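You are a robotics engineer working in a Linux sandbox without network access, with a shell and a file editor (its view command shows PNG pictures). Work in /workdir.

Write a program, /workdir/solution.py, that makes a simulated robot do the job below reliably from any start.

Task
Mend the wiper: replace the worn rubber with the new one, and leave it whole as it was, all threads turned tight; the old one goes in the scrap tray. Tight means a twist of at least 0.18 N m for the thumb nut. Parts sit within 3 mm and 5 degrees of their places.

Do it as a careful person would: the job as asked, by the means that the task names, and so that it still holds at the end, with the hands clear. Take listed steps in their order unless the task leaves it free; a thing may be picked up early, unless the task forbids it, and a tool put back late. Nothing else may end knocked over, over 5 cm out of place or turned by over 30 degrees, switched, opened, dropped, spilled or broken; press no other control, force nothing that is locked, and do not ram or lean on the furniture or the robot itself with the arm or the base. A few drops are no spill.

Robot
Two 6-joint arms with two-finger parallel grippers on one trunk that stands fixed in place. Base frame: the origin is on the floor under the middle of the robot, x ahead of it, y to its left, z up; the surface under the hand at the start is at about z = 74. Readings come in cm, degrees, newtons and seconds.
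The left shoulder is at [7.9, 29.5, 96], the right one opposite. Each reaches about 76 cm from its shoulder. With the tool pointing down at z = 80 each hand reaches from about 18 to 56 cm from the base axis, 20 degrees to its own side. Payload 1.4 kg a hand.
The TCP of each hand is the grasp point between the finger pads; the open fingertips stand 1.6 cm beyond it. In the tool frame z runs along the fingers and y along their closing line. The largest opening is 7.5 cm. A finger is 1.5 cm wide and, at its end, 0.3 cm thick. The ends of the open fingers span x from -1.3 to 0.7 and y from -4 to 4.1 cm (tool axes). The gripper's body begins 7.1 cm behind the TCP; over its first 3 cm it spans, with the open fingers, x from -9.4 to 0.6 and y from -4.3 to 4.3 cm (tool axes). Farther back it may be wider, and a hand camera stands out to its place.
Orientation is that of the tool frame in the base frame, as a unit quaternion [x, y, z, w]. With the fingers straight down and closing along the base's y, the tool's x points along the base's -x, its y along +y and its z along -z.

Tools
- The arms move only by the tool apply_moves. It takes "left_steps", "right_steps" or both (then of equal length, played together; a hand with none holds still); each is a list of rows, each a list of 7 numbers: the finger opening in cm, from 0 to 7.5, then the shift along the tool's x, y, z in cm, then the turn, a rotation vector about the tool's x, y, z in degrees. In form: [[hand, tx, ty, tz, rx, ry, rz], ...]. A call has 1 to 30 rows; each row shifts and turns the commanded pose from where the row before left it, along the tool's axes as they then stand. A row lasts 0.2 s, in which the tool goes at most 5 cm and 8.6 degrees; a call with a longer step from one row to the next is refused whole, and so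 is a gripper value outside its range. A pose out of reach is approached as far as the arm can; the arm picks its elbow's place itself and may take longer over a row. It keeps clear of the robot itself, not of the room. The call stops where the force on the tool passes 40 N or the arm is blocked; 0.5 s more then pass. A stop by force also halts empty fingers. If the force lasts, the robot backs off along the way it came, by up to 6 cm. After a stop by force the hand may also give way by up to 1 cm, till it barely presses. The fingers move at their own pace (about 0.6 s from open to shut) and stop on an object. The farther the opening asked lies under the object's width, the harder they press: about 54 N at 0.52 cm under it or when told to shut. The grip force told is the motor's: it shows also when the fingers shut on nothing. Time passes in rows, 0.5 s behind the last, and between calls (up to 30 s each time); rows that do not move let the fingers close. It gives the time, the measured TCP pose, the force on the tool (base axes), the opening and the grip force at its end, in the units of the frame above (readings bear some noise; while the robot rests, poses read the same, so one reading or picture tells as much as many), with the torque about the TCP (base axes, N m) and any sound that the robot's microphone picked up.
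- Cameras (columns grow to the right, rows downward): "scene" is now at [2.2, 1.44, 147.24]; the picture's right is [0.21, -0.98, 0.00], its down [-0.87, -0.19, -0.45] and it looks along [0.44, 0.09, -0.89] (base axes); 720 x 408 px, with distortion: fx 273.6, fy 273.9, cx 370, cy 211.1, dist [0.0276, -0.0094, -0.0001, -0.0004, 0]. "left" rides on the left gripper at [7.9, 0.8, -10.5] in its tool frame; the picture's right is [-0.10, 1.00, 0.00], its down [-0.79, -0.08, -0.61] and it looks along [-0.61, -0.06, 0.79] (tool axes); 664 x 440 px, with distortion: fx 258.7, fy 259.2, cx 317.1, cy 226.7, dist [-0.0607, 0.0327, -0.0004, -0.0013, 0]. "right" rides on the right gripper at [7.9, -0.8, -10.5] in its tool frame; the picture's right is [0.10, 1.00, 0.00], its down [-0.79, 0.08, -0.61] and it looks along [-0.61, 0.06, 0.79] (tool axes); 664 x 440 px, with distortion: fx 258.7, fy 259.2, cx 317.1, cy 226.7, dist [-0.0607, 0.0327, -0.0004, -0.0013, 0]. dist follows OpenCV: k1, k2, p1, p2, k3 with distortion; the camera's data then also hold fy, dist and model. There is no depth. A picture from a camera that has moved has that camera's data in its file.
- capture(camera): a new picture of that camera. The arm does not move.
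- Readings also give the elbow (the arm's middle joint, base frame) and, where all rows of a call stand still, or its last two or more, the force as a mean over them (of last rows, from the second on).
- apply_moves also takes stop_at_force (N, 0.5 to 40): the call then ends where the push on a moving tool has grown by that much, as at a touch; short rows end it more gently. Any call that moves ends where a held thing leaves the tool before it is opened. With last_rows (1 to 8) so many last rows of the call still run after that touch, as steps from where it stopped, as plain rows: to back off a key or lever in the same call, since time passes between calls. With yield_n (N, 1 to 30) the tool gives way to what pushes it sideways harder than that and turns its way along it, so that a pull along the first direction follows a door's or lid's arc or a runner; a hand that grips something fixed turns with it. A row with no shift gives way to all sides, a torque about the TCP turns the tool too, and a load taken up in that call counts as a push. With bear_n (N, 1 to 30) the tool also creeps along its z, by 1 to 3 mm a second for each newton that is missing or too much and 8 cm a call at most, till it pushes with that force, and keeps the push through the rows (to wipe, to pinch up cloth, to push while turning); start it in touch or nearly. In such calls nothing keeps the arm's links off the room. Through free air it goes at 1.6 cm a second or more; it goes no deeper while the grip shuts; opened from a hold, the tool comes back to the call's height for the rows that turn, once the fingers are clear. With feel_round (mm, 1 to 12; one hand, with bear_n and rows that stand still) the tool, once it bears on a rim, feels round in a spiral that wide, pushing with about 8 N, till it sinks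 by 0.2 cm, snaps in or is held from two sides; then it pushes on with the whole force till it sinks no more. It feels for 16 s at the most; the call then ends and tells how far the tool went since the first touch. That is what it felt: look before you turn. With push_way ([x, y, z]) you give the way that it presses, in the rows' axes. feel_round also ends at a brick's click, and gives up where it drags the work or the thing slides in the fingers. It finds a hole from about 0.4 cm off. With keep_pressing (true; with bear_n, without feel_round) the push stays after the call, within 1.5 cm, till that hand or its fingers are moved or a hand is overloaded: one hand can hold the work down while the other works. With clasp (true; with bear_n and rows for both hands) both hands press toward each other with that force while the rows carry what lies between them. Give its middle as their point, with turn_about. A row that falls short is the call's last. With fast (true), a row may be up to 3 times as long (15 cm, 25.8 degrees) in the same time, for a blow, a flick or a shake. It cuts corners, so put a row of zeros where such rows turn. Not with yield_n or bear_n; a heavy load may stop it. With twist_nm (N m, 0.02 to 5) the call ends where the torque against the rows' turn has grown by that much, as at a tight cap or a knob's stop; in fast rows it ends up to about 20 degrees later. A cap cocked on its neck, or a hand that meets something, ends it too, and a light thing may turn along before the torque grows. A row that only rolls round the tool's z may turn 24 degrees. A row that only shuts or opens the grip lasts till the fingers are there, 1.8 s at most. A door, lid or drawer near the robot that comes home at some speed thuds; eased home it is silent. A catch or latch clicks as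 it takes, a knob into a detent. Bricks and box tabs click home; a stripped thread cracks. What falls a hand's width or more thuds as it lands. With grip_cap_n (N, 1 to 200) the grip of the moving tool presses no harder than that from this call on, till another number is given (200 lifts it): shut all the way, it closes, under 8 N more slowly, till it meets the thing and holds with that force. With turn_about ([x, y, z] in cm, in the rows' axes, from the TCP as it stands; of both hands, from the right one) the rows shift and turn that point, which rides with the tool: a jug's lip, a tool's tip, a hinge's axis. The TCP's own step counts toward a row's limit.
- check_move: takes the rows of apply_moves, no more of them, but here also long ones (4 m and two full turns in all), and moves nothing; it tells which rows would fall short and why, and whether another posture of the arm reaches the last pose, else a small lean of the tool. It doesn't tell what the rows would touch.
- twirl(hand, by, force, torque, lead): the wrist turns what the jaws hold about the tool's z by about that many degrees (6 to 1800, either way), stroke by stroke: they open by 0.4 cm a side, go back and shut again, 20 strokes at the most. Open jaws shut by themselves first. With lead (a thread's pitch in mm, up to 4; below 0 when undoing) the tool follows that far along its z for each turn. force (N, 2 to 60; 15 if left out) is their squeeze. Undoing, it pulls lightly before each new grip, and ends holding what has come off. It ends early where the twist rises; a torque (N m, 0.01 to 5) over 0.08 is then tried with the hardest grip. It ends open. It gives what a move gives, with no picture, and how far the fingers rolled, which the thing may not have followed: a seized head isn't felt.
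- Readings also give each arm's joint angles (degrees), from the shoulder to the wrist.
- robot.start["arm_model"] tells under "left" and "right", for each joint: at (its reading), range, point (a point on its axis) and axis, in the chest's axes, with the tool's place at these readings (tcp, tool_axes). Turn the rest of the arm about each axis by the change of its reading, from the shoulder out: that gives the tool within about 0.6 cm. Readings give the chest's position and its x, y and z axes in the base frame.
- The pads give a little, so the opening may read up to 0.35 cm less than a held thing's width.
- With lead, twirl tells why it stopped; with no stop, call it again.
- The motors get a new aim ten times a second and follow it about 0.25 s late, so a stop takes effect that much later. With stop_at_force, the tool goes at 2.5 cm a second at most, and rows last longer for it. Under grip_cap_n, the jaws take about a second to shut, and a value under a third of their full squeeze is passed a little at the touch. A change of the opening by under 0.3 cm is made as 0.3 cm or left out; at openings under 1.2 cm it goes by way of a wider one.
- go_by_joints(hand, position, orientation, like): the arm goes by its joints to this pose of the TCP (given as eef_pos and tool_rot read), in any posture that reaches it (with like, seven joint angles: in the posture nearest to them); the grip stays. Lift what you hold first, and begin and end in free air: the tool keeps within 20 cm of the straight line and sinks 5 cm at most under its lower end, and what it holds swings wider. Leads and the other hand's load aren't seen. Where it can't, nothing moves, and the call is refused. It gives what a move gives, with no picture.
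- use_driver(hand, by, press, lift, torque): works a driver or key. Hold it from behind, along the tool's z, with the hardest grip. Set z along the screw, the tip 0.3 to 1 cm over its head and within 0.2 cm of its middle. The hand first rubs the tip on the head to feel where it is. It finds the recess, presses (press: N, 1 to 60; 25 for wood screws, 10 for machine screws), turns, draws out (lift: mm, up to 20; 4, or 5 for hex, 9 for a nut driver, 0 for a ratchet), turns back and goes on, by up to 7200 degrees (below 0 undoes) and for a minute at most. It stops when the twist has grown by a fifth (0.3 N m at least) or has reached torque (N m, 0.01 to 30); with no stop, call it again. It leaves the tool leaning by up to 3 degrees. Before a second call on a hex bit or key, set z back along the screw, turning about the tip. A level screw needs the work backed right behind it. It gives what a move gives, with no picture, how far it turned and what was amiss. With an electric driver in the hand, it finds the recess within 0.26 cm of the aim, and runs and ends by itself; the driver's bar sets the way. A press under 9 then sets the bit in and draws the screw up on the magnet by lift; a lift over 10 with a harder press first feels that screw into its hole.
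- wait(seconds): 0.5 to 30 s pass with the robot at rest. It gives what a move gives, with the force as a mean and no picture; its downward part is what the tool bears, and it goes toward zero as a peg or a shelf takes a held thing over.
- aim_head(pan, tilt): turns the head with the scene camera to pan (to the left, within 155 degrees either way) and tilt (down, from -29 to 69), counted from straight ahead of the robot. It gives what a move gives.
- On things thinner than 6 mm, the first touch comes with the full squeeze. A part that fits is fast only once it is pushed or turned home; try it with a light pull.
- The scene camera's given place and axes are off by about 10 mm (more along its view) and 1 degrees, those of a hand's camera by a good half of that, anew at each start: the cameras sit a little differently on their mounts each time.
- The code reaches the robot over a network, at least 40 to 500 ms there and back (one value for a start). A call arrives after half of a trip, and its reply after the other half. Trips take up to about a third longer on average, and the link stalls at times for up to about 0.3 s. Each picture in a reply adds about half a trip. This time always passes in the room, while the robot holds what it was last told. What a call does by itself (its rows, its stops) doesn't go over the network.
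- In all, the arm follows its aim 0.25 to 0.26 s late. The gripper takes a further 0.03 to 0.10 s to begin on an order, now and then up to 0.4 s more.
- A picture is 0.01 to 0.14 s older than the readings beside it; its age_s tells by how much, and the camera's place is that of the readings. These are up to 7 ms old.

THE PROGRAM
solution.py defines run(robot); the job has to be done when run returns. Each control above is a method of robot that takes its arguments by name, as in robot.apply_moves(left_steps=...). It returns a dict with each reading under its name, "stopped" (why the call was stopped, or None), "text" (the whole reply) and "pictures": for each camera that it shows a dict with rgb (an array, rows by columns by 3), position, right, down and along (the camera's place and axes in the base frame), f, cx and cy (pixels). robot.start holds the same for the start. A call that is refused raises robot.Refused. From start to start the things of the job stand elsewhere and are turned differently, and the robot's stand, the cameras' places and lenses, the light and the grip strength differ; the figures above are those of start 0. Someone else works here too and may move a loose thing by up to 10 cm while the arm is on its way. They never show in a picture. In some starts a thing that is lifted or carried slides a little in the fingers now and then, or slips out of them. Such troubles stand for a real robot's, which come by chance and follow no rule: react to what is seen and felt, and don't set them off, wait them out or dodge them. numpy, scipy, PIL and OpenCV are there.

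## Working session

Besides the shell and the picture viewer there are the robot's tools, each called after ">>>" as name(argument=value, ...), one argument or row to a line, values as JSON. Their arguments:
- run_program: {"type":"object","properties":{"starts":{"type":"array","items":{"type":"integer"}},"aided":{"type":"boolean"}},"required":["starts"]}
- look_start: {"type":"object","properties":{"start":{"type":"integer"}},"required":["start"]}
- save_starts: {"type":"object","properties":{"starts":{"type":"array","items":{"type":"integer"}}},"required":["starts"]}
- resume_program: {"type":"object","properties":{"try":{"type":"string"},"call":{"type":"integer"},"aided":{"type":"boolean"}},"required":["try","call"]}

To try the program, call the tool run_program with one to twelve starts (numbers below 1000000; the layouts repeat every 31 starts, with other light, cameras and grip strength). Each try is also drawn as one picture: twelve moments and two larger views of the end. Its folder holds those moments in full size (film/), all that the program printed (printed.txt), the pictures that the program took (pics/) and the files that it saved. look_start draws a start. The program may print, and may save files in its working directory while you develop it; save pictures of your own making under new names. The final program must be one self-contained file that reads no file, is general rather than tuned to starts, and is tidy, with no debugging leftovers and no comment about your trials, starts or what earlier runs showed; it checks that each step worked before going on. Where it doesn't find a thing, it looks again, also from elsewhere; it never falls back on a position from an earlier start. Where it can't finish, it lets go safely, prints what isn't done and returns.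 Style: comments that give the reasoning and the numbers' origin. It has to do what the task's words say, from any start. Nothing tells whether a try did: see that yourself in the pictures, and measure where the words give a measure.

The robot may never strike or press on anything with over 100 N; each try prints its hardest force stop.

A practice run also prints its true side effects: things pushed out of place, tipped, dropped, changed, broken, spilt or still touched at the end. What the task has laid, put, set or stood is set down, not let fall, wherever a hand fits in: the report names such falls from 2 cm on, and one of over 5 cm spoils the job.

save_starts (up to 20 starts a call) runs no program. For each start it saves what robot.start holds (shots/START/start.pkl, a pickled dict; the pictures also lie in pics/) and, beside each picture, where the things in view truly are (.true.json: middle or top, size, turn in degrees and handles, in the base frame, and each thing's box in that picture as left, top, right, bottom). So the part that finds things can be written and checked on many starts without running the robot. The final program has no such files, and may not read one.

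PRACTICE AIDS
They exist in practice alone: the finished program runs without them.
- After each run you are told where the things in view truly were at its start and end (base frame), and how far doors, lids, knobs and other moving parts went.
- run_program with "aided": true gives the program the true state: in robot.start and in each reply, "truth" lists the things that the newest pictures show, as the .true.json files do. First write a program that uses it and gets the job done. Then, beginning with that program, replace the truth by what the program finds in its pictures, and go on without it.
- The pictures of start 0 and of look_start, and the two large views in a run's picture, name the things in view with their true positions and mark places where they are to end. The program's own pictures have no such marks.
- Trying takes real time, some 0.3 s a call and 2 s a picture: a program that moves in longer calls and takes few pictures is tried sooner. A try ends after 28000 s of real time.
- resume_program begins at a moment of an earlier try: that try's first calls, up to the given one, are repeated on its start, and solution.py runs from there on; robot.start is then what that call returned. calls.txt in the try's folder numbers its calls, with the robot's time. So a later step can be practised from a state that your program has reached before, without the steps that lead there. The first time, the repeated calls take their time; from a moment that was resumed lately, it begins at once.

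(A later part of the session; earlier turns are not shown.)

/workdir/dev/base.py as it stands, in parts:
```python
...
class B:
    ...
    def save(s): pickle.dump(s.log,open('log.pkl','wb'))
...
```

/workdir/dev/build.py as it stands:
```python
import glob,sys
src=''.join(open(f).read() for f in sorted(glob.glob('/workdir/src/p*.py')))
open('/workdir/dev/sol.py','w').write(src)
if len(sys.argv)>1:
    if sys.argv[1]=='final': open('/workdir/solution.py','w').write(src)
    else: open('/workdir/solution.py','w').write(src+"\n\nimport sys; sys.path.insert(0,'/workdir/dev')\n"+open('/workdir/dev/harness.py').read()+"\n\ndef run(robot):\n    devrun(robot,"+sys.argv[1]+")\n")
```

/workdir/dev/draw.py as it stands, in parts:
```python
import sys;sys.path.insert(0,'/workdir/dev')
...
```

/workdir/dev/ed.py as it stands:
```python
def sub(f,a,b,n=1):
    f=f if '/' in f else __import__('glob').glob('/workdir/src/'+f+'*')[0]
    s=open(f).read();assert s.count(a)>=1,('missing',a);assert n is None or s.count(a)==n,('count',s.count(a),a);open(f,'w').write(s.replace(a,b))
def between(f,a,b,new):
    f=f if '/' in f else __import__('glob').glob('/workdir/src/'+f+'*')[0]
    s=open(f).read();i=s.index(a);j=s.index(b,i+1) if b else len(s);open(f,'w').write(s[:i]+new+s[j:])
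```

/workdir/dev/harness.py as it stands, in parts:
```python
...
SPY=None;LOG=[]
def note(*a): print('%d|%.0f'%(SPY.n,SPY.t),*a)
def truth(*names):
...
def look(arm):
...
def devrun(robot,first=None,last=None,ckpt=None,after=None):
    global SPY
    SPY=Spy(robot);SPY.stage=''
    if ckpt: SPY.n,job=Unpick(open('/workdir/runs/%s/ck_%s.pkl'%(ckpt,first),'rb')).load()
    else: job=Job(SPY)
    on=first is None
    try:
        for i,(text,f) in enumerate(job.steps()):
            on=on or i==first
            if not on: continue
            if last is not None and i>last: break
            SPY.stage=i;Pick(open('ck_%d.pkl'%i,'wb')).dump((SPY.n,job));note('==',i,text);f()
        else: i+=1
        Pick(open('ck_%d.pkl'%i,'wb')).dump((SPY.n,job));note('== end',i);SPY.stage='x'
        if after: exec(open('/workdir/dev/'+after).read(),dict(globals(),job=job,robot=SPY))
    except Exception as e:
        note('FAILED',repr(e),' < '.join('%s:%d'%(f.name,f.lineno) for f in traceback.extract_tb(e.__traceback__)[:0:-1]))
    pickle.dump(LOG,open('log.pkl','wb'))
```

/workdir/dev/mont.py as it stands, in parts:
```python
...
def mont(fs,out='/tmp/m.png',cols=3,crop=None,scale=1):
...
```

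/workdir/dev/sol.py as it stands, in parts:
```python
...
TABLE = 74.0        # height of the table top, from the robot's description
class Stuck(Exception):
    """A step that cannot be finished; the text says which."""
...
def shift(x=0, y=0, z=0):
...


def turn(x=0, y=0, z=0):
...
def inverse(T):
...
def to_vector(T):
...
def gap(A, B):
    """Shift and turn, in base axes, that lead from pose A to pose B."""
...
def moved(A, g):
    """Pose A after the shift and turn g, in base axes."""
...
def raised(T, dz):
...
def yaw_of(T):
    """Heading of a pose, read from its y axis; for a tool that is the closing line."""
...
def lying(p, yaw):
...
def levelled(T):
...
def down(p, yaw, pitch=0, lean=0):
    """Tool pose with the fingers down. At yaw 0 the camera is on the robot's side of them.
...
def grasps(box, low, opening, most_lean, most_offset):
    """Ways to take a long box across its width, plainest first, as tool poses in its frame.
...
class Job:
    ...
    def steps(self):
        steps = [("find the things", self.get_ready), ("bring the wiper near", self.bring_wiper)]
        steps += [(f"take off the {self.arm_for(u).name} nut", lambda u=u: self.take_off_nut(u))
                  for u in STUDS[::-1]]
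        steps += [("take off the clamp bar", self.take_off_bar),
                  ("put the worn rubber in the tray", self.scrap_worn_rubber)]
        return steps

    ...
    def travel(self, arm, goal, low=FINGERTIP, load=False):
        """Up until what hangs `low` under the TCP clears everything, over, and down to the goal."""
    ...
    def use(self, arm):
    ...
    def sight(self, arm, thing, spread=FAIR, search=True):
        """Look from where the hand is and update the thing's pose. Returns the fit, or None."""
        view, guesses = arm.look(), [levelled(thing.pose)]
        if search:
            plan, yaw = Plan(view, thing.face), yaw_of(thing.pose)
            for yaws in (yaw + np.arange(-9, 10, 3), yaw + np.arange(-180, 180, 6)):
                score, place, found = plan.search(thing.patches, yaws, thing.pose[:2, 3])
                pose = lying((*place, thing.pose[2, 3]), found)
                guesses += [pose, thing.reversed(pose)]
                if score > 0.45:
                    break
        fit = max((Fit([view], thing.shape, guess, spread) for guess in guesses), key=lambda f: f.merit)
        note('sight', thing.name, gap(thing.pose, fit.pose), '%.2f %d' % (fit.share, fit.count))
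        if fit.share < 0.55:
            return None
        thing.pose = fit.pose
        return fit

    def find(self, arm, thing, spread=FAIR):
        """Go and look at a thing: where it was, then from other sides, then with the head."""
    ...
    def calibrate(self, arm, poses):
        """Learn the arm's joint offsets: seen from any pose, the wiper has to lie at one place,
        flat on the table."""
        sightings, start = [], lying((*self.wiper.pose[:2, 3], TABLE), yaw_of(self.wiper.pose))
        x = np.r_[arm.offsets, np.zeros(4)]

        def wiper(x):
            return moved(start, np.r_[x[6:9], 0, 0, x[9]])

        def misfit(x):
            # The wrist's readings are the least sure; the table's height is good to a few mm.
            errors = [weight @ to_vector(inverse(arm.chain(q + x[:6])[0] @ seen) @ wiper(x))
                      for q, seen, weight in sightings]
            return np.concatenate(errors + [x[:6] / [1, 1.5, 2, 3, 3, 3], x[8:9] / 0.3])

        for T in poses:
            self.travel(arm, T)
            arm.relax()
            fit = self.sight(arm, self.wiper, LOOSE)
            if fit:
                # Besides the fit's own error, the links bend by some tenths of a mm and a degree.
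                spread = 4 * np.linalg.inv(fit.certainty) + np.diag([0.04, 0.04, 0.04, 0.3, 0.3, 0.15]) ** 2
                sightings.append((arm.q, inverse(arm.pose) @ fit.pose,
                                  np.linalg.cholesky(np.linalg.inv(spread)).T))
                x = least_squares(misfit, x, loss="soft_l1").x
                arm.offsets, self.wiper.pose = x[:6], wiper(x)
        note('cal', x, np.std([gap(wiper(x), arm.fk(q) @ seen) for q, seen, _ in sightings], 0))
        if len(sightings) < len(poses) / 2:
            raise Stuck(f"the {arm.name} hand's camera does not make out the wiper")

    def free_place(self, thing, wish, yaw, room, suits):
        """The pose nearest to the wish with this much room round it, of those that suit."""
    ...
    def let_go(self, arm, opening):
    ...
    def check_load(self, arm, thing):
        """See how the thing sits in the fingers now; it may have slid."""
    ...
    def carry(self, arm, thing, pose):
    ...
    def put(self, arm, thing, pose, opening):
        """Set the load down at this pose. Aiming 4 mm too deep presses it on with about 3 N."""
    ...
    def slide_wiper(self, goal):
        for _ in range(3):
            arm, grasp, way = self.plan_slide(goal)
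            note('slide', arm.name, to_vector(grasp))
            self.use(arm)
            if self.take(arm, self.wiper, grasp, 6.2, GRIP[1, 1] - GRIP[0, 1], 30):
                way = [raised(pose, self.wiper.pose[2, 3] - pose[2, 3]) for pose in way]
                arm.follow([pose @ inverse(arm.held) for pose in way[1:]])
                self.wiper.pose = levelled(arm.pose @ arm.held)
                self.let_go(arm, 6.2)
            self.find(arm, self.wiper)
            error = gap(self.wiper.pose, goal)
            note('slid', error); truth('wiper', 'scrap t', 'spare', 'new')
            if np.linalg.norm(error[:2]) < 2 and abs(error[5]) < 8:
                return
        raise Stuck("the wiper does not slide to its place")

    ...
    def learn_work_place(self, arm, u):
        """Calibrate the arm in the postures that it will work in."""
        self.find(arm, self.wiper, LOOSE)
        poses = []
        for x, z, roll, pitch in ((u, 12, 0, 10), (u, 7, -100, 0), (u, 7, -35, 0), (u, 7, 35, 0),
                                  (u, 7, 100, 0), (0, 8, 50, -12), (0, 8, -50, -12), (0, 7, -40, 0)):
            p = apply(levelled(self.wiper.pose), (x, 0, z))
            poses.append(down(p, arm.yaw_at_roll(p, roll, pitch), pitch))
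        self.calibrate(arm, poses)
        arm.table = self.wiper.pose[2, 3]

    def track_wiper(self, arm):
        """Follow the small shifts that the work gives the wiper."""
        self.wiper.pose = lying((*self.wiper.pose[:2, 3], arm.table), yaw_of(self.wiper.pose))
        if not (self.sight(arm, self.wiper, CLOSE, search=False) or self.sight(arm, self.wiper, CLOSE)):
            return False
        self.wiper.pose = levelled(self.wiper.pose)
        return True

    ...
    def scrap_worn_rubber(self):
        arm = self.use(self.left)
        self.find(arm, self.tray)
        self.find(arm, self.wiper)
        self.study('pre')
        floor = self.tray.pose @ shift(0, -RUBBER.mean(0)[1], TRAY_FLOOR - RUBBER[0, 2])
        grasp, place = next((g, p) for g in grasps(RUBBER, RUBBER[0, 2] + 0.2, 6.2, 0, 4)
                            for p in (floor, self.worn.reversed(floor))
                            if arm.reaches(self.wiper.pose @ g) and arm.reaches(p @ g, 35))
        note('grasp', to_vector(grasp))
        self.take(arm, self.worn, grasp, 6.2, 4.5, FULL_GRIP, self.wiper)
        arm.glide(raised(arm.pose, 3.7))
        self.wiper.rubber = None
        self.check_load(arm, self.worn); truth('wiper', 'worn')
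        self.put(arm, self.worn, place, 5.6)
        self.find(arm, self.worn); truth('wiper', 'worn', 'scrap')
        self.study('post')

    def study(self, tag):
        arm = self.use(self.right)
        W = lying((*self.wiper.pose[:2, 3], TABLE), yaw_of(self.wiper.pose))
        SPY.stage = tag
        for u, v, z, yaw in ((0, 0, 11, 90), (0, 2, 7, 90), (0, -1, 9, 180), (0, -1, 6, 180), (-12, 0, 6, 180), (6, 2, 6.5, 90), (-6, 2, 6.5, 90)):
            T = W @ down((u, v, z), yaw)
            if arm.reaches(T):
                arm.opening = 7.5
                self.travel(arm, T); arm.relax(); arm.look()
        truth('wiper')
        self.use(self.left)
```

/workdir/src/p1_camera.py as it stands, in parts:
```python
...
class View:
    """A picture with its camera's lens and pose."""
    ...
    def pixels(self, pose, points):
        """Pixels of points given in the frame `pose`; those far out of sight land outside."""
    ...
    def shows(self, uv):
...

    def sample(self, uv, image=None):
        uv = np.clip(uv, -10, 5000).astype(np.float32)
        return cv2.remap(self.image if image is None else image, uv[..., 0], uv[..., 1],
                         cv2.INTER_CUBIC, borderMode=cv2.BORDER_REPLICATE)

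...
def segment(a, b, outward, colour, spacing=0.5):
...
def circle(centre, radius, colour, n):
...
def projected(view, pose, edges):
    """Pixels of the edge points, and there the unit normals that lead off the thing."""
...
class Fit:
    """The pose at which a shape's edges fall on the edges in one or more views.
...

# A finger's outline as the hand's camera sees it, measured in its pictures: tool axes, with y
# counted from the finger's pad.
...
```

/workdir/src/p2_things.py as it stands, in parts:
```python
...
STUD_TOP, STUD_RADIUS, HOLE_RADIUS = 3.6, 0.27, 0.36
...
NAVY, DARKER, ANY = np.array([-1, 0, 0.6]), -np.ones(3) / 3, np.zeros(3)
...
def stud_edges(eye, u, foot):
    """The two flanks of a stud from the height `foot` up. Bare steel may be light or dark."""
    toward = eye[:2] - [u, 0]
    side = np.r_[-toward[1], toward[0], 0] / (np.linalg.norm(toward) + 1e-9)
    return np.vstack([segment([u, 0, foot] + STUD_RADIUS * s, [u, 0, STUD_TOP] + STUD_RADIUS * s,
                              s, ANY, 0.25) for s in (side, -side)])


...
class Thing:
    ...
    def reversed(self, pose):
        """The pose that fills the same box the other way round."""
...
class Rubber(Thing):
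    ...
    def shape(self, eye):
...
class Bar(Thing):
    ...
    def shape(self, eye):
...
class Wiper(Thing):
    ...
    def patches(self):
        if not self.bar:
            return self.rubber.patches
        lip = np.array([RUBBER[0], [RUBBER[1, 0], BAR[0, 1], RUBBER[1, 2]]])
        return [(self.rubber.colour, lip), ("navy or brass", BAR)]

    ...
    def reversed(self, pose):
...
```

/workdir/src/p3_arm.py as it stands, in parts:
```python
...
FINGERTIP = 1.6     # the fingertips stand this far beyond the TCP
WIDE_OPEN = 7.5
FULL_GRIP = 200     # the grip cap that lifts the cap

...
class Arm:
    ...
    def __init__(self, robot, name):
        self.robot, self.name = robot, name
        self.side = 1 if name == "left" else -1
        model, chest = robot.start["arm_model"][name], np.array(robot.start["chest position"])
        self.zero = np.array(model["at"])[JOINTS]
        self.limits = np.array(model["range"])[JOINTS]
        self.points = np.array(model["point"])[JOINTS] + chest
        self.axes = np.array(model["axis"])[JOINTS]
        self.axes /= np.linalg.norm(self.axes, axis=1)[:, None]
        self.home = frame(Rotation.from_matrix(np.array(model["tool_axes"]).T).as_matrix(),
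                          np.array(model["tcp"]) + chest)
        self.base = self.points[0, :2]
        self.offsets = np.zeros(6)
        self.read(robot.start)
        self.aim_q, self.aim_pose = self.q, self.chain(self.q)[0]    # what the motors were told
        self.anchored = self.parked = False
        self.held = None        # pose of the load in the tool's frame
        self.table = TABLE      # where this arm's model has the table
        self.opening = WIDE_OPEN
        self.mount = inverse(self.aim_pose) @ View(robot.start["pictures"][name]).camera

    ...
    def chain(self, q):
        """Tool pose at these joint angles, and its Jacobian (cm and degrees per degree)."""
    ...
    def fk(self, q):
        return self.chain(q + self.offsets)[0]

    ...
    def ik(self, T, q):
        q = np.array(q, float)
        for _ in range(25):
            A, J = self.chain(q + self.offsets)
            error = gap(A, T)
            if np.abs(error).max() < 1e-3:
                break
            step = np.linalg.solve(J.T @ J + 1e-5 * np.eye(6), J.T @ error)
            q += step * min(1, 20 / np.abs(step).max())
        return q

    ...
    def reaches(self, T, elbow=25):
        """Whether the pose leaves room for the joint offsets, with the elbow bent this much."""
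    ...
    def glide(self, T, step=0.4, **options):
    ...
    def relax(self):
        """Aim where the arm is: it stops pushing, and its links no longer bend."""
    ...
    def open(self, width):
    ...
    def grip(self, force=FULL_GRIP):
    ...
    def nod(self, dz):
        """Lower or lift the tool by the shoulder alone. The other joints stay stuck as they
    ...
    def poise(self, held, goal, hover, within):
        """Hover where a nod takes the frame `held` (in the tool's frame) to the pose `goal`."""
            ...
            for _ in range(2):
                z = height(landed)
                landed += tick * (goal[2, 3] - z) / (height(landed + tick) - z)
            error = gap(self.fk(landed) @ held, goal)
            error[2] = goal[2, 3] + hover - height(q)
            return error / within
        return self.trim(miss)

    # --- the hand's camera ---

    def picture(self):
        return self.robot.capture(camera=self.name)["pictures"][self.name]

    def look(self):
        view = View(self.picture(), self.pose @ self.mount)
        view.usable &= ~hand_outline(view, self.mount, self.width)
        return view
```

View /tmp/m.png

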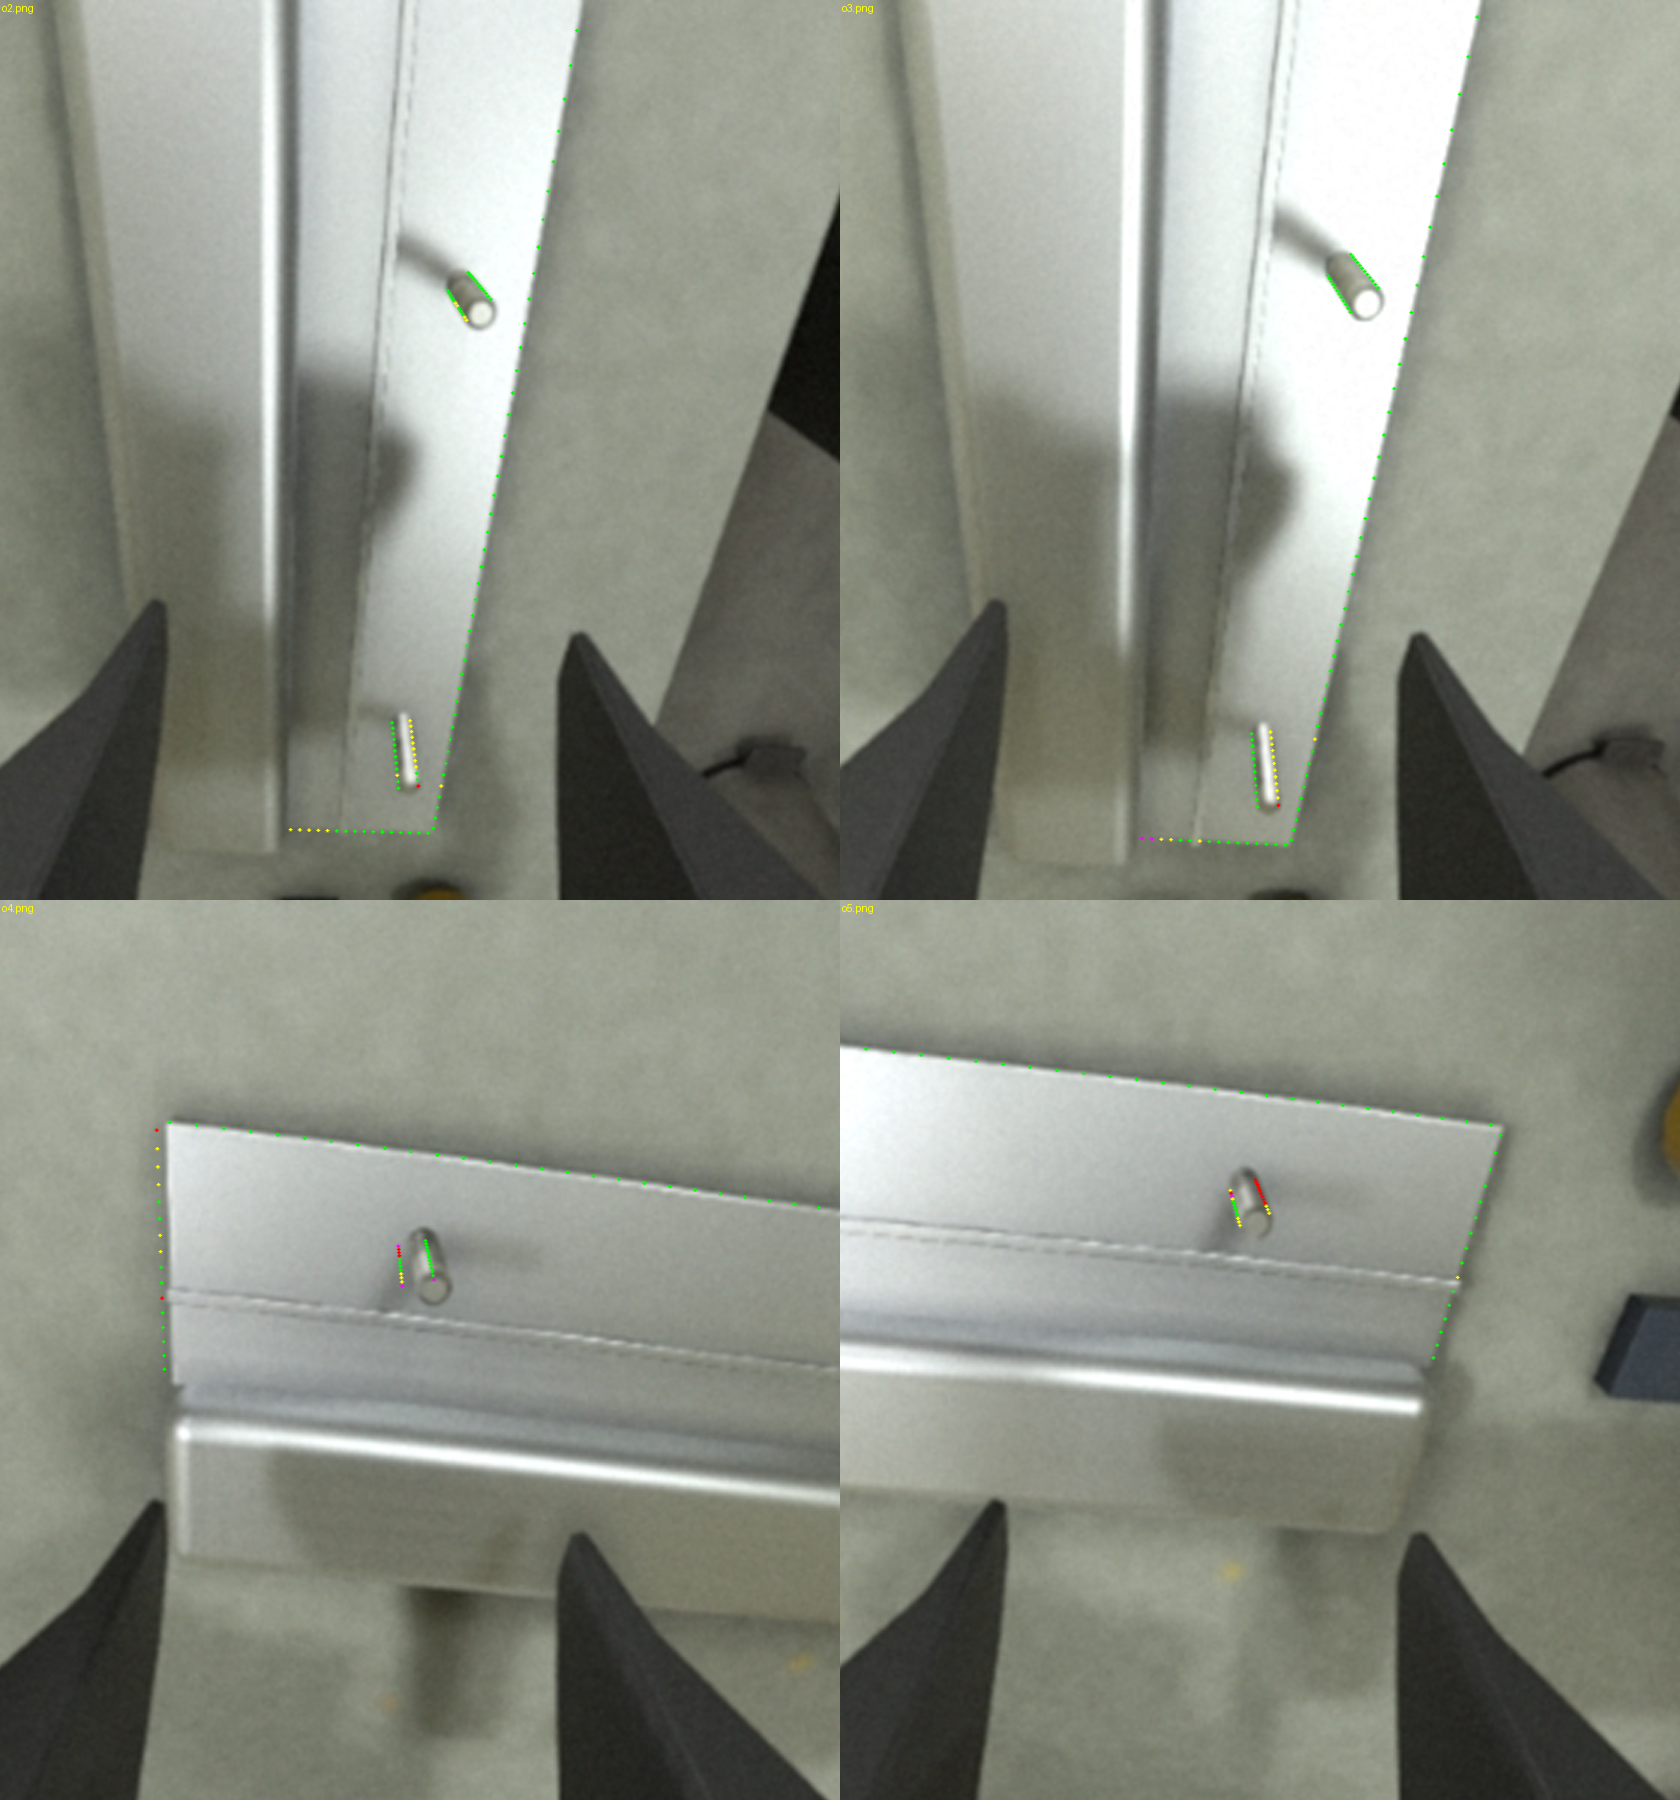

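```bash
cd /workdir; cp -r src /tmp/src_036; python3 - <<'E'
import sys;sys.path.insert(0,'dev')
from ed import *
# arm: table height folded into the model
sub('p3',"""        self.offsets = np.zeros(6)
""","""        self.offsets, self.rise = np.zeros(6), 0.0      # true angles and height over the read ones
""")
sub('p3',"""        self.table = TABLE      # where this arm's model has the table
""","")
sub('p3',"return self.chain(q + self.offsets)[0]","return raised(self.chain(q + self.offsets)[0], self.rise)")
sub('p3',"error = gap(A, T)\n            if np.abs(error).max() < 1e-3","error = gap(raised(A, self.rise), T)\n            if np.abs(error).max() < 1e-3")
sub('p3','''    # --- the hand's camera ---
''','''    def land(self, held, goal, within, depth=0.5):
        """Nod the frame `held` down on the goal and `depth` beyond, which presses with some 4 N
        if something is there. Returns the height over the goal at which it came to rest."""
        self.poise(held, goal, HOVER, within)
        self.nod(goal[2, 3] - depth - (self.pose @ held)[2, 3])
        return (self.pose @ held)[2, 3] - goal[2, 3]

    # --- the hand's camera ---
''')
sub('p3',"WIDE_OPEN = 7.5\n","HOVER = 0.5         # a landing starts this high, clear of the heights' errors\nWIDE_OPEN = 7.5\n")
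# camera: hide a box, scan
sub('p1','''    def sample(self, uv, image=None):''','''    def hide(self, pose, box):
        """Leave out the pixels that a box at this pose covers."""
        points = list(itertools.product(np.linspace(*box[:, 0], 12), *box.T[1:]))
        outline = cv2.convexHull(self.pixels(pose, points).round().astype(np.int32))
        mask = cv2.fillConvexPoly(np.zeros(self.usable.shape, np.uint8), outline, 1)
        self.usable &= cv2.dilate(mask, np.ones((9, 9), np.uint8)) == 0

    def sample(self, uv, image=None):''')
sub('p1','''# A finger's outline as''','''def scan(view, shape, guess, span, swing):
    """Of level poses round the guess, the one at which the shape's edges meet most contrast."""
    edges = shape((inverse(guess) @ view.camera)[:3, 3])
    light = cv2.GaussianBlur(np.log(view.image.mean(2) + 10), (0, 0), 1.0)
    steps, best = np.arange(-span, span + 0.01, 0.05 + span / 50), (-1, guess)
    shifts = np.array(list(itertools.product(steps, steps, [0])))
    for yaw in np.arange(-swing, swing + 0.01, 0.5 + swing / 20):
        pose = guess @ turn(z=yaw)
        normal, uv = projected(view, pose, edges)[1], view.pixels(pose, edges[:, :3] + shifts[:, None])
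        contrast = np.abs(view.sample(uv + normal, light) - view.sample(uv - normal, light))
        score = (np.sqrt(np.minimum(contrast, 0.15)) * view.shows(uv)).sum(1)
        if score.max() > best[0]:
            best = (score.max(), pose @ shift(*shifts[score.argmax()]))
    return best[1]


# A finger's outline as''')
sub('p2','''    return np.vstack([segment([u, 0, foot] + STUD_RADIUS * s, [u, 0, STUD_TOP] + STUD_RADIUS * s,
                              s, ANY, 0.25) for s in (side, -side)])''','''    rim = circle((u, 0, STUD_TOP - 0.05), STUD_RADIUS, ANY, 14)
    return np.vstack([rim[rim[:, 6:8] @ toward < 0]] + [
        segment([u, 0, foot] + STUD_RADIUS * s, [u, 0, STUD_TOP] + STUD_RADIUS * s, s, ANY, 0.25)
        for s in (side, -side)])''')
sub('p2','''"""The two flanks of a stud from the height `foot` up. Bare''','''"""The outline of a stud from the height `foot` up. Bare''')
sub('p2','''        if not self.bar:
            return self.rubber.patches''','''        if not self.bar:
            return self.rubber.patches if self.rubber else []''')

sub('p4','''        if search:
            plan, yaw''','''        if search and not thing.patches:
            guesses.append(scan(view, thing.shape, guesses[0], 2.5, 5))
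        elif search:
            plan, yaw''')
sub('p4','''        x = np.r_[arm.offsets, np.zeros(4)]

        def wiper(x):
            return moved(start, np.r_[x[6:9], 0, 0, x[9]])
''','''        x = np.r_[arm.offsets, arm.rise, np.zeros(3)]

        def wiper(x):
            return moved(start, np.r_[x[7:9], 0, 0, 0, x[9]])
''')
sub('p4','''inverse(arm.chain(q + x[:6])[0] @ seen) @ wiper(x))''','''inverse(raised(arm.chain(q + x[:6])[0], x[6]) @ seen) @ wiper(x))''')
sub('p4','''[x[:6] / [1, 1.5, 2, 3, 3, 3], x[8:9] / 0.3])''','''[x[:7] / [1, 1.5, 2, 3, 3, 3, 0.3]])''')
sub('p4','''arm.offsets, self.wiper.pose = x[:6], wiper(x)''','''arm.offsets, arm.rise, self.wiper.pose = x[:6], x[6], wiper(x)''')
sub('p4','''        arm.table = self.wiper.pose[2, 3]
''','')
sub('p4','''self.wiper.pose[:2, 3], arm.table)''','''self.wiper.pose[:2, 3], TABLE)''')
sub('p4','''np.linalg.norm(error[:2]) < 2 and abs(error[5]) < 8''','''np.linalg.norm(error[:2]) < 3 and abs(error[5]) < 10''')
sub('p4','''                  ("put the worn rubber in the tray", self.scrap_worn_rubber)]
''','''                  ("put the worn rubber in the tray", self.scrap_worn_rubber),
                  ("fetch the new rubber", lambda: self.pick_up(self.right, self.new)),
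                  ("fit the new rubber", lambda: self.fit_strip(self.right, self.new)),
                  ("fetch the bar", lambda: self.pick_up(self.left, self.bar)),
                  ("fit the bar", lambda: self.fit_strip(self.left, self.bar))]
''')
sub('p4',"        self.study('pre')\n","")
sub('p4',"        self.study('post')\n","")
between('p4','    def study(self, tag):',None,'''    def fitting_grasp(self, arm, thing):
        """Square across the middle, with the fingertips level with the underside."""
        yaw = 180 if arm is self.right else 0
        return down((0, thing.box.mean(0)[1], thing.box[0, 2] + FINGERTIP), yaw)

    def take_loose(self, arm, thing, grasp, within):
        """Take a thing that lies free, with the fingertips down on what it lies on."""
        width = np.ptp(thing.box[:, 1])
        arm.opening = opening = width + 2
        self.travel(arm, raised(thing.pose @ grasp, 6))
        if not self.sight(arm, thing):
            return False
        arm.glide(raised(thing.pose @ grasp, 2), 0.8)
        if not self.sight(arm, thing, search=False):
            return False
        goal = thing.pose @ grasp
        arm.glide(raised(goal, HOVER))
        for _ in range(3):
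            rest = arm.land(np.eye(4), goal, within)
            note('landed', '%.2f' % rest, gap(goal, arm.pose))
            if rest > -0.3:
                break
            goal = raised(goal, -0.5)
        arm.grip()
        note('took', thing.name, arm.width, gap(goal, arm.pose))
        if abs(arm.width - width) < 0.45:
            arm.held = inverse(arm.pose) @ raised(thing.pose, arm.pose[2, 3] - (thing.pose @ grasp)[2, 3])
            return True
        self.let_go(arm, opening)
        return False

    def pick_up(self, arm, thing):
        """Take a loose thing as it is to be fitted. If it lies too far off or turned for that,
        first take it as it can be reached and lay it down near the hand."""
        fitting = self.fitting_grasp(arm, thing)

        def suits(pose, grasp=fitting, elbow=40):
            return arm.reaches(pose @ grasp, elbow) and arm.reaches(raised(pose @ grasp, 6), elbow)

        for _ in range(6):
            self.find(self.use(arm), thing)
            if thing is self.bar and not suits(levelled(thing.pose)):
                thing.pose = thing.reversed(thing.pose)
            if suits(levelled(thing.pose)):
                if self.take_loose(arm, thing, fitting, (0.15, 0.15, 0.2, 1, 1, 1.5)):
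                    arm.glide(raised(arm.pose, 1.5))
                    self.check_load(arm, thing); truth('wiper', thing.name[:4])
                    return
                continue
            places = [self.free_place(thing, (31, 27 * arm.side), -90 + turned, 2.0, suits) for turned in (0, 30 * arm.side, -30 * arm.side)]
            grasp, place = next(((grasp, place) for grasp in grasps(thing.box, thing.box[0, 2], 6.5, 9, 8)
                                 if suits(thing.pose, grasp, 30) for place in places if suits(place, grasp)), (None, None))
            note('stage', to_vector(grasp), to_vector(place))
            if self.take_loose(arm, thing, grasp, (0.4, 0.4, 0.3, 2, 2, 3)):
                arm.glide(raised(arm.pose, 1.5))
                self.check_load(arm, thing); truth('wiper', thing.name[:4])
                self.put(arm, thing, place, np.ptp(thing.box[:, 1]) + 2)
        raise Stuck(f"the {thing.name} cannot be picked up")

    def fit_strip(self, arm, thing):
        self.wiper.pose = lying((*self.wiper.pose[:2, 3], TABLE), yaw_of(self.wiper.pose))
        over = STUD_TOP - thing.box[0, 2]
        aside = shift(y=-thing.box[1, 1] - 1.6, z=over + 0.8)
        self.carry(arm, thing, self.wiper.pose @ aside)
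        for k in range(2):
            arm.relax()
            self.check_load(arm, thing)
            view = arm.look()
            view.hide(arm.pose @ arm.held, thing.box)
            fit = Fit([view], self.wiper.shape, scan(view, self.wiper.shape, self.wiper.pose, 3.5 if k == 0 else 1, 5), (1, 1, .1, .3, .3, 3), (3, 2, 2, 1.5))
            note('handle', gap(self.wiper.pose, fit.pose), '%.2f %d' % (fit.share, fit.count)); truth('wiper', thing.name[:4])
            self.wiper.pose = lying((*fit.pose[:2, 3], TABLE), yaw_of(fit.pose))
            if k == 0:
                arm.glide(self.wiper.pose @ aside @ inverse(arm.held))
        goal = raised(self.wiper.pose, over)
        arm.glide(raised(goal, 0.8) @ inverse(arm.held))
        rest = arm.land(arm.held, goal, (0.04, 0.04, 0.2, 1, 0.6, 0.25), 0.6)
        note('landed', '%.2f' % rest, gap(goal, arm.pose @ arm.held))
        self.check_load(arm, thing); truth('wiper', thing.name[:4])
        if rest > -0.35:
            raise Stuck('missed')
        seat = arm.pose @ arm.held
        arm.glide(raised(self.wiper.pose, -0.3) @ inverse(arm.held), 0.25, rest=False)
        note('seated', gap(self.wiper.pose, arm.pose @ arm.held))
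        self.let_go(arm, np.ptp(thing.box[:, 1]) + 1.5)
        thing.pose = None
        if thing is self.bar:
            self.wiper.bar = True
        else:
            self.wiper.rubber = thing
        self.find(arm, self.wiper); truth('wiper', thing.name[:4])
''')
sub('/workdir/dev/harness.py',"    else: job=Job(SPY)\n","""    else: job=Job(SPY)
    for a in(job.left,job.right):
        if hasattr(a,'table'): a.rise=TABLE-a.table;del a.table
""")
E
python3 dev/build.py "first=6,ckpt='036_start29'"; tail -5 runs/036_start29/calls.txt
```

```text
340 598.3 s capture
341 600.4 s apply_moves
342 601.2 s apply_moves
343 601.3 s capture
344 605.5 s apply_moves
```

>>> resume_program(
  try="036_start29",
  call=344,
  aided=true,
)

```text
start 29: the program ran to its end; ended at 674 s after 51 calls; force stops 1, the hardest at 40 N; side effects: none; picture: runs/037_start29/film.png
truly, at the start (base frame, cm): wiper handle middle [52.6, 10.2, 75.8], turned -114.0 degrees; new rubber middle [60.9, -21.1, 75.0], turned -47.0 degrees; clamp bar middle [49.9, 11.4, 76.0], turned -114.0 degrees; thumb nut middle [52.3, 16.9, 77.2], turned -114.0 degrees; thumb nut middle [47.5, 5.9, 77.2], turned -114.0 degrees; worn rubber middle [49.0, 11.8, 75.0], turned -114.0 degrees; scrap top [64.4, 32.4, 74.4], turned -86.0 degrees; spare rubber board middle [64.4, -20.0, 74.3], turned -90.0 degrees; scrap tray middle [64.4, 32.4, 75.1], turned -86.0 degrees
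truly, at the end (base frame, cm): wiper handle middle [33.6, 1.5, 75.8], turned -91.0 degrees; new rubber middle [60.9, -21.1, 75.0], turned -47.0 degrees; clamp bar middle [33.4, 27.8, 74.5], turned -90.0 degrees; thumb nut middle [28.6, 17.0, 74.7], turned 126.0 degrees; thumb nut middle [31.3, -16.7, 74.7], turned 97.0 degrees; worn rubber middle [64.0, 32.6, 74.8], turned 4.0 degrees; scrap top [64.5, 32.4, 74.4], turned -86.0 degrees; spare rubber board middle [64.4, -20.0, 74.3], turned -90.0 degrees; wiper leaflet middle [88.5, 7.5, 87.3], turned -90.0 degrees; scrap tray middle [64.5, 32.4, 75.1], turned -86.0 degrees
.4   0.    0.  -90. ]
   > 364 apply_moves stops so far: 2, the hardest at 40 N
365|634 sight new rubber [  8.45  -0.7    0.02   9.05   2.77 179.67] 0.47 40
   > 366 apply_moves stops so far: 2, the hardest at 40 N
367|636 sight new rubber [ 3.64 -0.37 -0.26  0.1  -6.12  2.25] 0.28 33
   > 368 apply_moves stops so far: 2, the hardest at 40 N
369|639 sight new rubber [ 6.89  1.47  0.08  1.74 -6.43  0.08] 0.40 56
   > 370 apply_moves stops so far: 2, the hardest at 40 N
371|642 sight new rubber [ 6.49  0.59  2.77  3.85 -7.17  0.17] 0.99 140
371|642 stage [ -2.28  -1.     2.28   0.   170.     0.  ] [ 34.  -31.   73.4   0.    0.  -90. ]
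   > 372 apply_moves stops so far: 2, the hardest at 40 N
373|645 sight new rubber [ 2.47 -0.02  1.56 -1.38 -1.39 -0.38] 0.96 137
   > 374 apply_moves stops so far: 2, the hardest at 40 N
375|647 sight new rubber [ 0.35  0.24 -0.36 -0.36  2.52  0.42] 0.06 8
   > 376 apply_moves stops so far: 2, the hardest at 40 N
377|650 sight new rubber [-10.81   0.24   0.24  -1.1    1.59  -1.05] 0.23 25
   > 378 apply_moves stops so far: 2, the hardest at 40 N
379|652 sight new rubber [  -2.93   -1.21   -1.5     2.59    0.79 -170.93] 0.23 33
   > 380 apply_moves stops so far: 2, the hardest at 40 N
381|655 sight new rubber [-2.93  0.11 -1.5   0.01  4.08  0.36] 0.98 139
381|655 stage [ -0.55  -1.     2.31   0.   160.     0.  ] [ 34.  -31.   73.4   0.    0.  -90. ]
   > 382 apply_moves stops so far: 2, the hardest at 40 N
383|658 sight new rubber [ 3.    0.03  1.59 -0.36 -3.93 -0.24] 0.93 114
   > 384 apply_moves stops so far: 2, the hardest at 40 N
385|661 sight new rubber [ 0.31 -0.   -0.34 -0.13  2.35 -0.12] 0.04 5
   > 386 apply_moves stops so far: 2, the hardest at 40 N
387|663 sight new rubber [-11.57  -1.59  -0.    -2.86  -1.05 178.69] 0.22 21
   > 388 apply_moves stops so far: 2, the hardest at 40 N
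389|666 sight new rubber [ -2.21  -0.57  -1.84  -2.68  -0.44 179.49] 0.30 42
   > 390 apply_moves stops so far: 2, the hardest at 40 N
391|668 sight new rubber [-3.05 -0.03 -1.53  0.49  3.93  0.22] 0.98 139
391|668 stage [ -0.55  -1.     2.31   0.   160.     0.  ] [ 34.  -31.   73.4   0.    0.  -90. ]
   > 392 apply_moves stops so far: 2, the hardest at 40 N
393|672 sight new rubber [ 3.42  0.13  2.1  -0.46 -4.57 -0.14] 0.94 116
   > 394 apply_moves stops so far: 2, the hardest at 40 N
395|674 sight new rubber [ 0.21 -0.1  -0.67  0.34  3.45  0.15] 0.06 7
395|674 FAILED Stuck('the new rubber cannot be picked up') pick_up:1341 < <lambda>:905
```

```bash
cd /workdir; head -24 runs/037_start29/printed.txt | cut -c1-260; python3 - <<'E'
import sys;sys.path.insert(0,'/workdir/dev')
from draw import *
from mont import mont
L=pickle.load(open('runs/037_start29/log.pkl','rb'))
fs=[]
for l in L[:9]:
    f='/tmp/l%d.png'%l['n'];Image.fromarray(l['pic']['rgb']).save(f);fs.append(f);print(l['n'],l['q'],l['camera'][:3,3],View(l['pic']).camera[:3,3])
mont(fs,cols=3)
E
```

```text
344|0 == 6 fetch the new rubber
347|610 sight new rubber [  -0.64   -0.08    0.47    4.57    8.46 -177.73] 0.85 120
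347|610 stage [ -0.28  -1.     2.28   0.   170.     0.  ] [ 34.  -31.   73.4   0.    0.  -90. ]
349|613 sight new rubber [ 1.87  0.09  1.14 -4.77  2.41 -0.91] 0.96 119
   > 350 apply_moves stops so far: 1 / stopped in row 7 (right hand): the arm was blocked (hand on something outside); the commanded pose is now the measured one
351|616 sight new rubber [ 0.37  0.35  0.03 -0.74  0.46  0.77] 0.03 3
   > 352 go_by_joints stops so far: 1
   > 353 apply_moves stops so far: 1
354|619 sight new rubber [-12.05  -0.93   0.18  -1.32  -1.04 178.83] 0.24 22
   > 355 apply_moves stops so far: 1
356|621 sight new rubber [-1.62 -0.42 -1.03  3.49 -5.39 -1.27] 0.90 128
356|621 stage [ -2.   -1.    2.2   0.  180.    0. ] [ 34.  -31.   73.4   0.    0.  -90. ]
   > 357 apply_moves stops so far: 1
358|625 sight new rubber [ 1.07  0.7   0.26 -2.33  5.39  1.66] 0.99 140
   > 359 apply_moves stops so far: 2, the hardest at 40 N / stopped in row 8 (right hand): the force on the tool passed its limit at 40 N (the readings are from after the stop); the commanded pose is now the measured one
360|627 sight new rubber [ 0.58  0.38  0.17 -1.82  0.42 -1.86] 0.07 8
   > 361 go_by_joints stops so far: 2, the hardest at 40 N
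   > 362 apply_moves stops so far: 2, the hardest at 40 N
363|631 sight new rubber [-7.85 -0.7  -3.11 -3.34  7.02 -0.32] 0.73 89
363|631 stage [ -0.   -1.    2.2   0.  180.    0. ] [ 34.  -31.   73.4   0.    0.  -90. ]
   > 364 apply_moves stops so far: 2, the hardest at 40 N
365|634 sight new rubber [  8.45  -0.7    0.02   9.05   2.77 179.67] 0.47 40
   > 366 apply_moves stops so far: 2, the hardest at 40 N
367|636 sight new rubber [ 3.64 -0.37 -0.26  0.1  -6.12  2.25] 0.28 33
347 [11.21 41.02 67.78 44.58 89.3   4.41] [ 43.06 -23.35  95.8 ] [ 44.66 -22.09  96.07]
349 [ 5.99 64.52 39.09 60.68 91.5  53.01] [ 49.73 -16.52  91.29] [ 51.84 -15.86  92.04]
351 [ 7.43 72.48 30.39 65.41 95.47 56.5 ] [ 50.25 -15.28  88.07] [ 52.31 -14.66  88.45]
354 [ 9.68 42.93 64.43 49.42 89.8   4.7 ] [ 42.91 -24.38  96.28] [ 44.44 -23.22  96.12]
356 [ -1.58  36.98  57.42  67.14  74.62 -44.83] [ 44.73 -39.31 103.37] [ 45.77 -38.39 103.61]
358 [ 4.77 67.17 36.5  66.43 85.48 54.31] [ 49.03 -16.68  91.84] [ 51.15 -16.15  92.36]
360 [ 5.3  73.39 30.69 68.19 84.7  55.07] [ 49.42 -16.04  89.4 ] [ 51.33 -15.55  89.35]
363 [10.11 41.68 68.94 46.35 89.99  4.68] [ 42.25 -24.24  95.28] [ 43.82 -23.06  95.16]
365 [ 6.04 68.66 37.26 75.27 90.49 53.99] [ 46.36 -16.57  91.14] [ 48.41 -15.98  91.12]
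```

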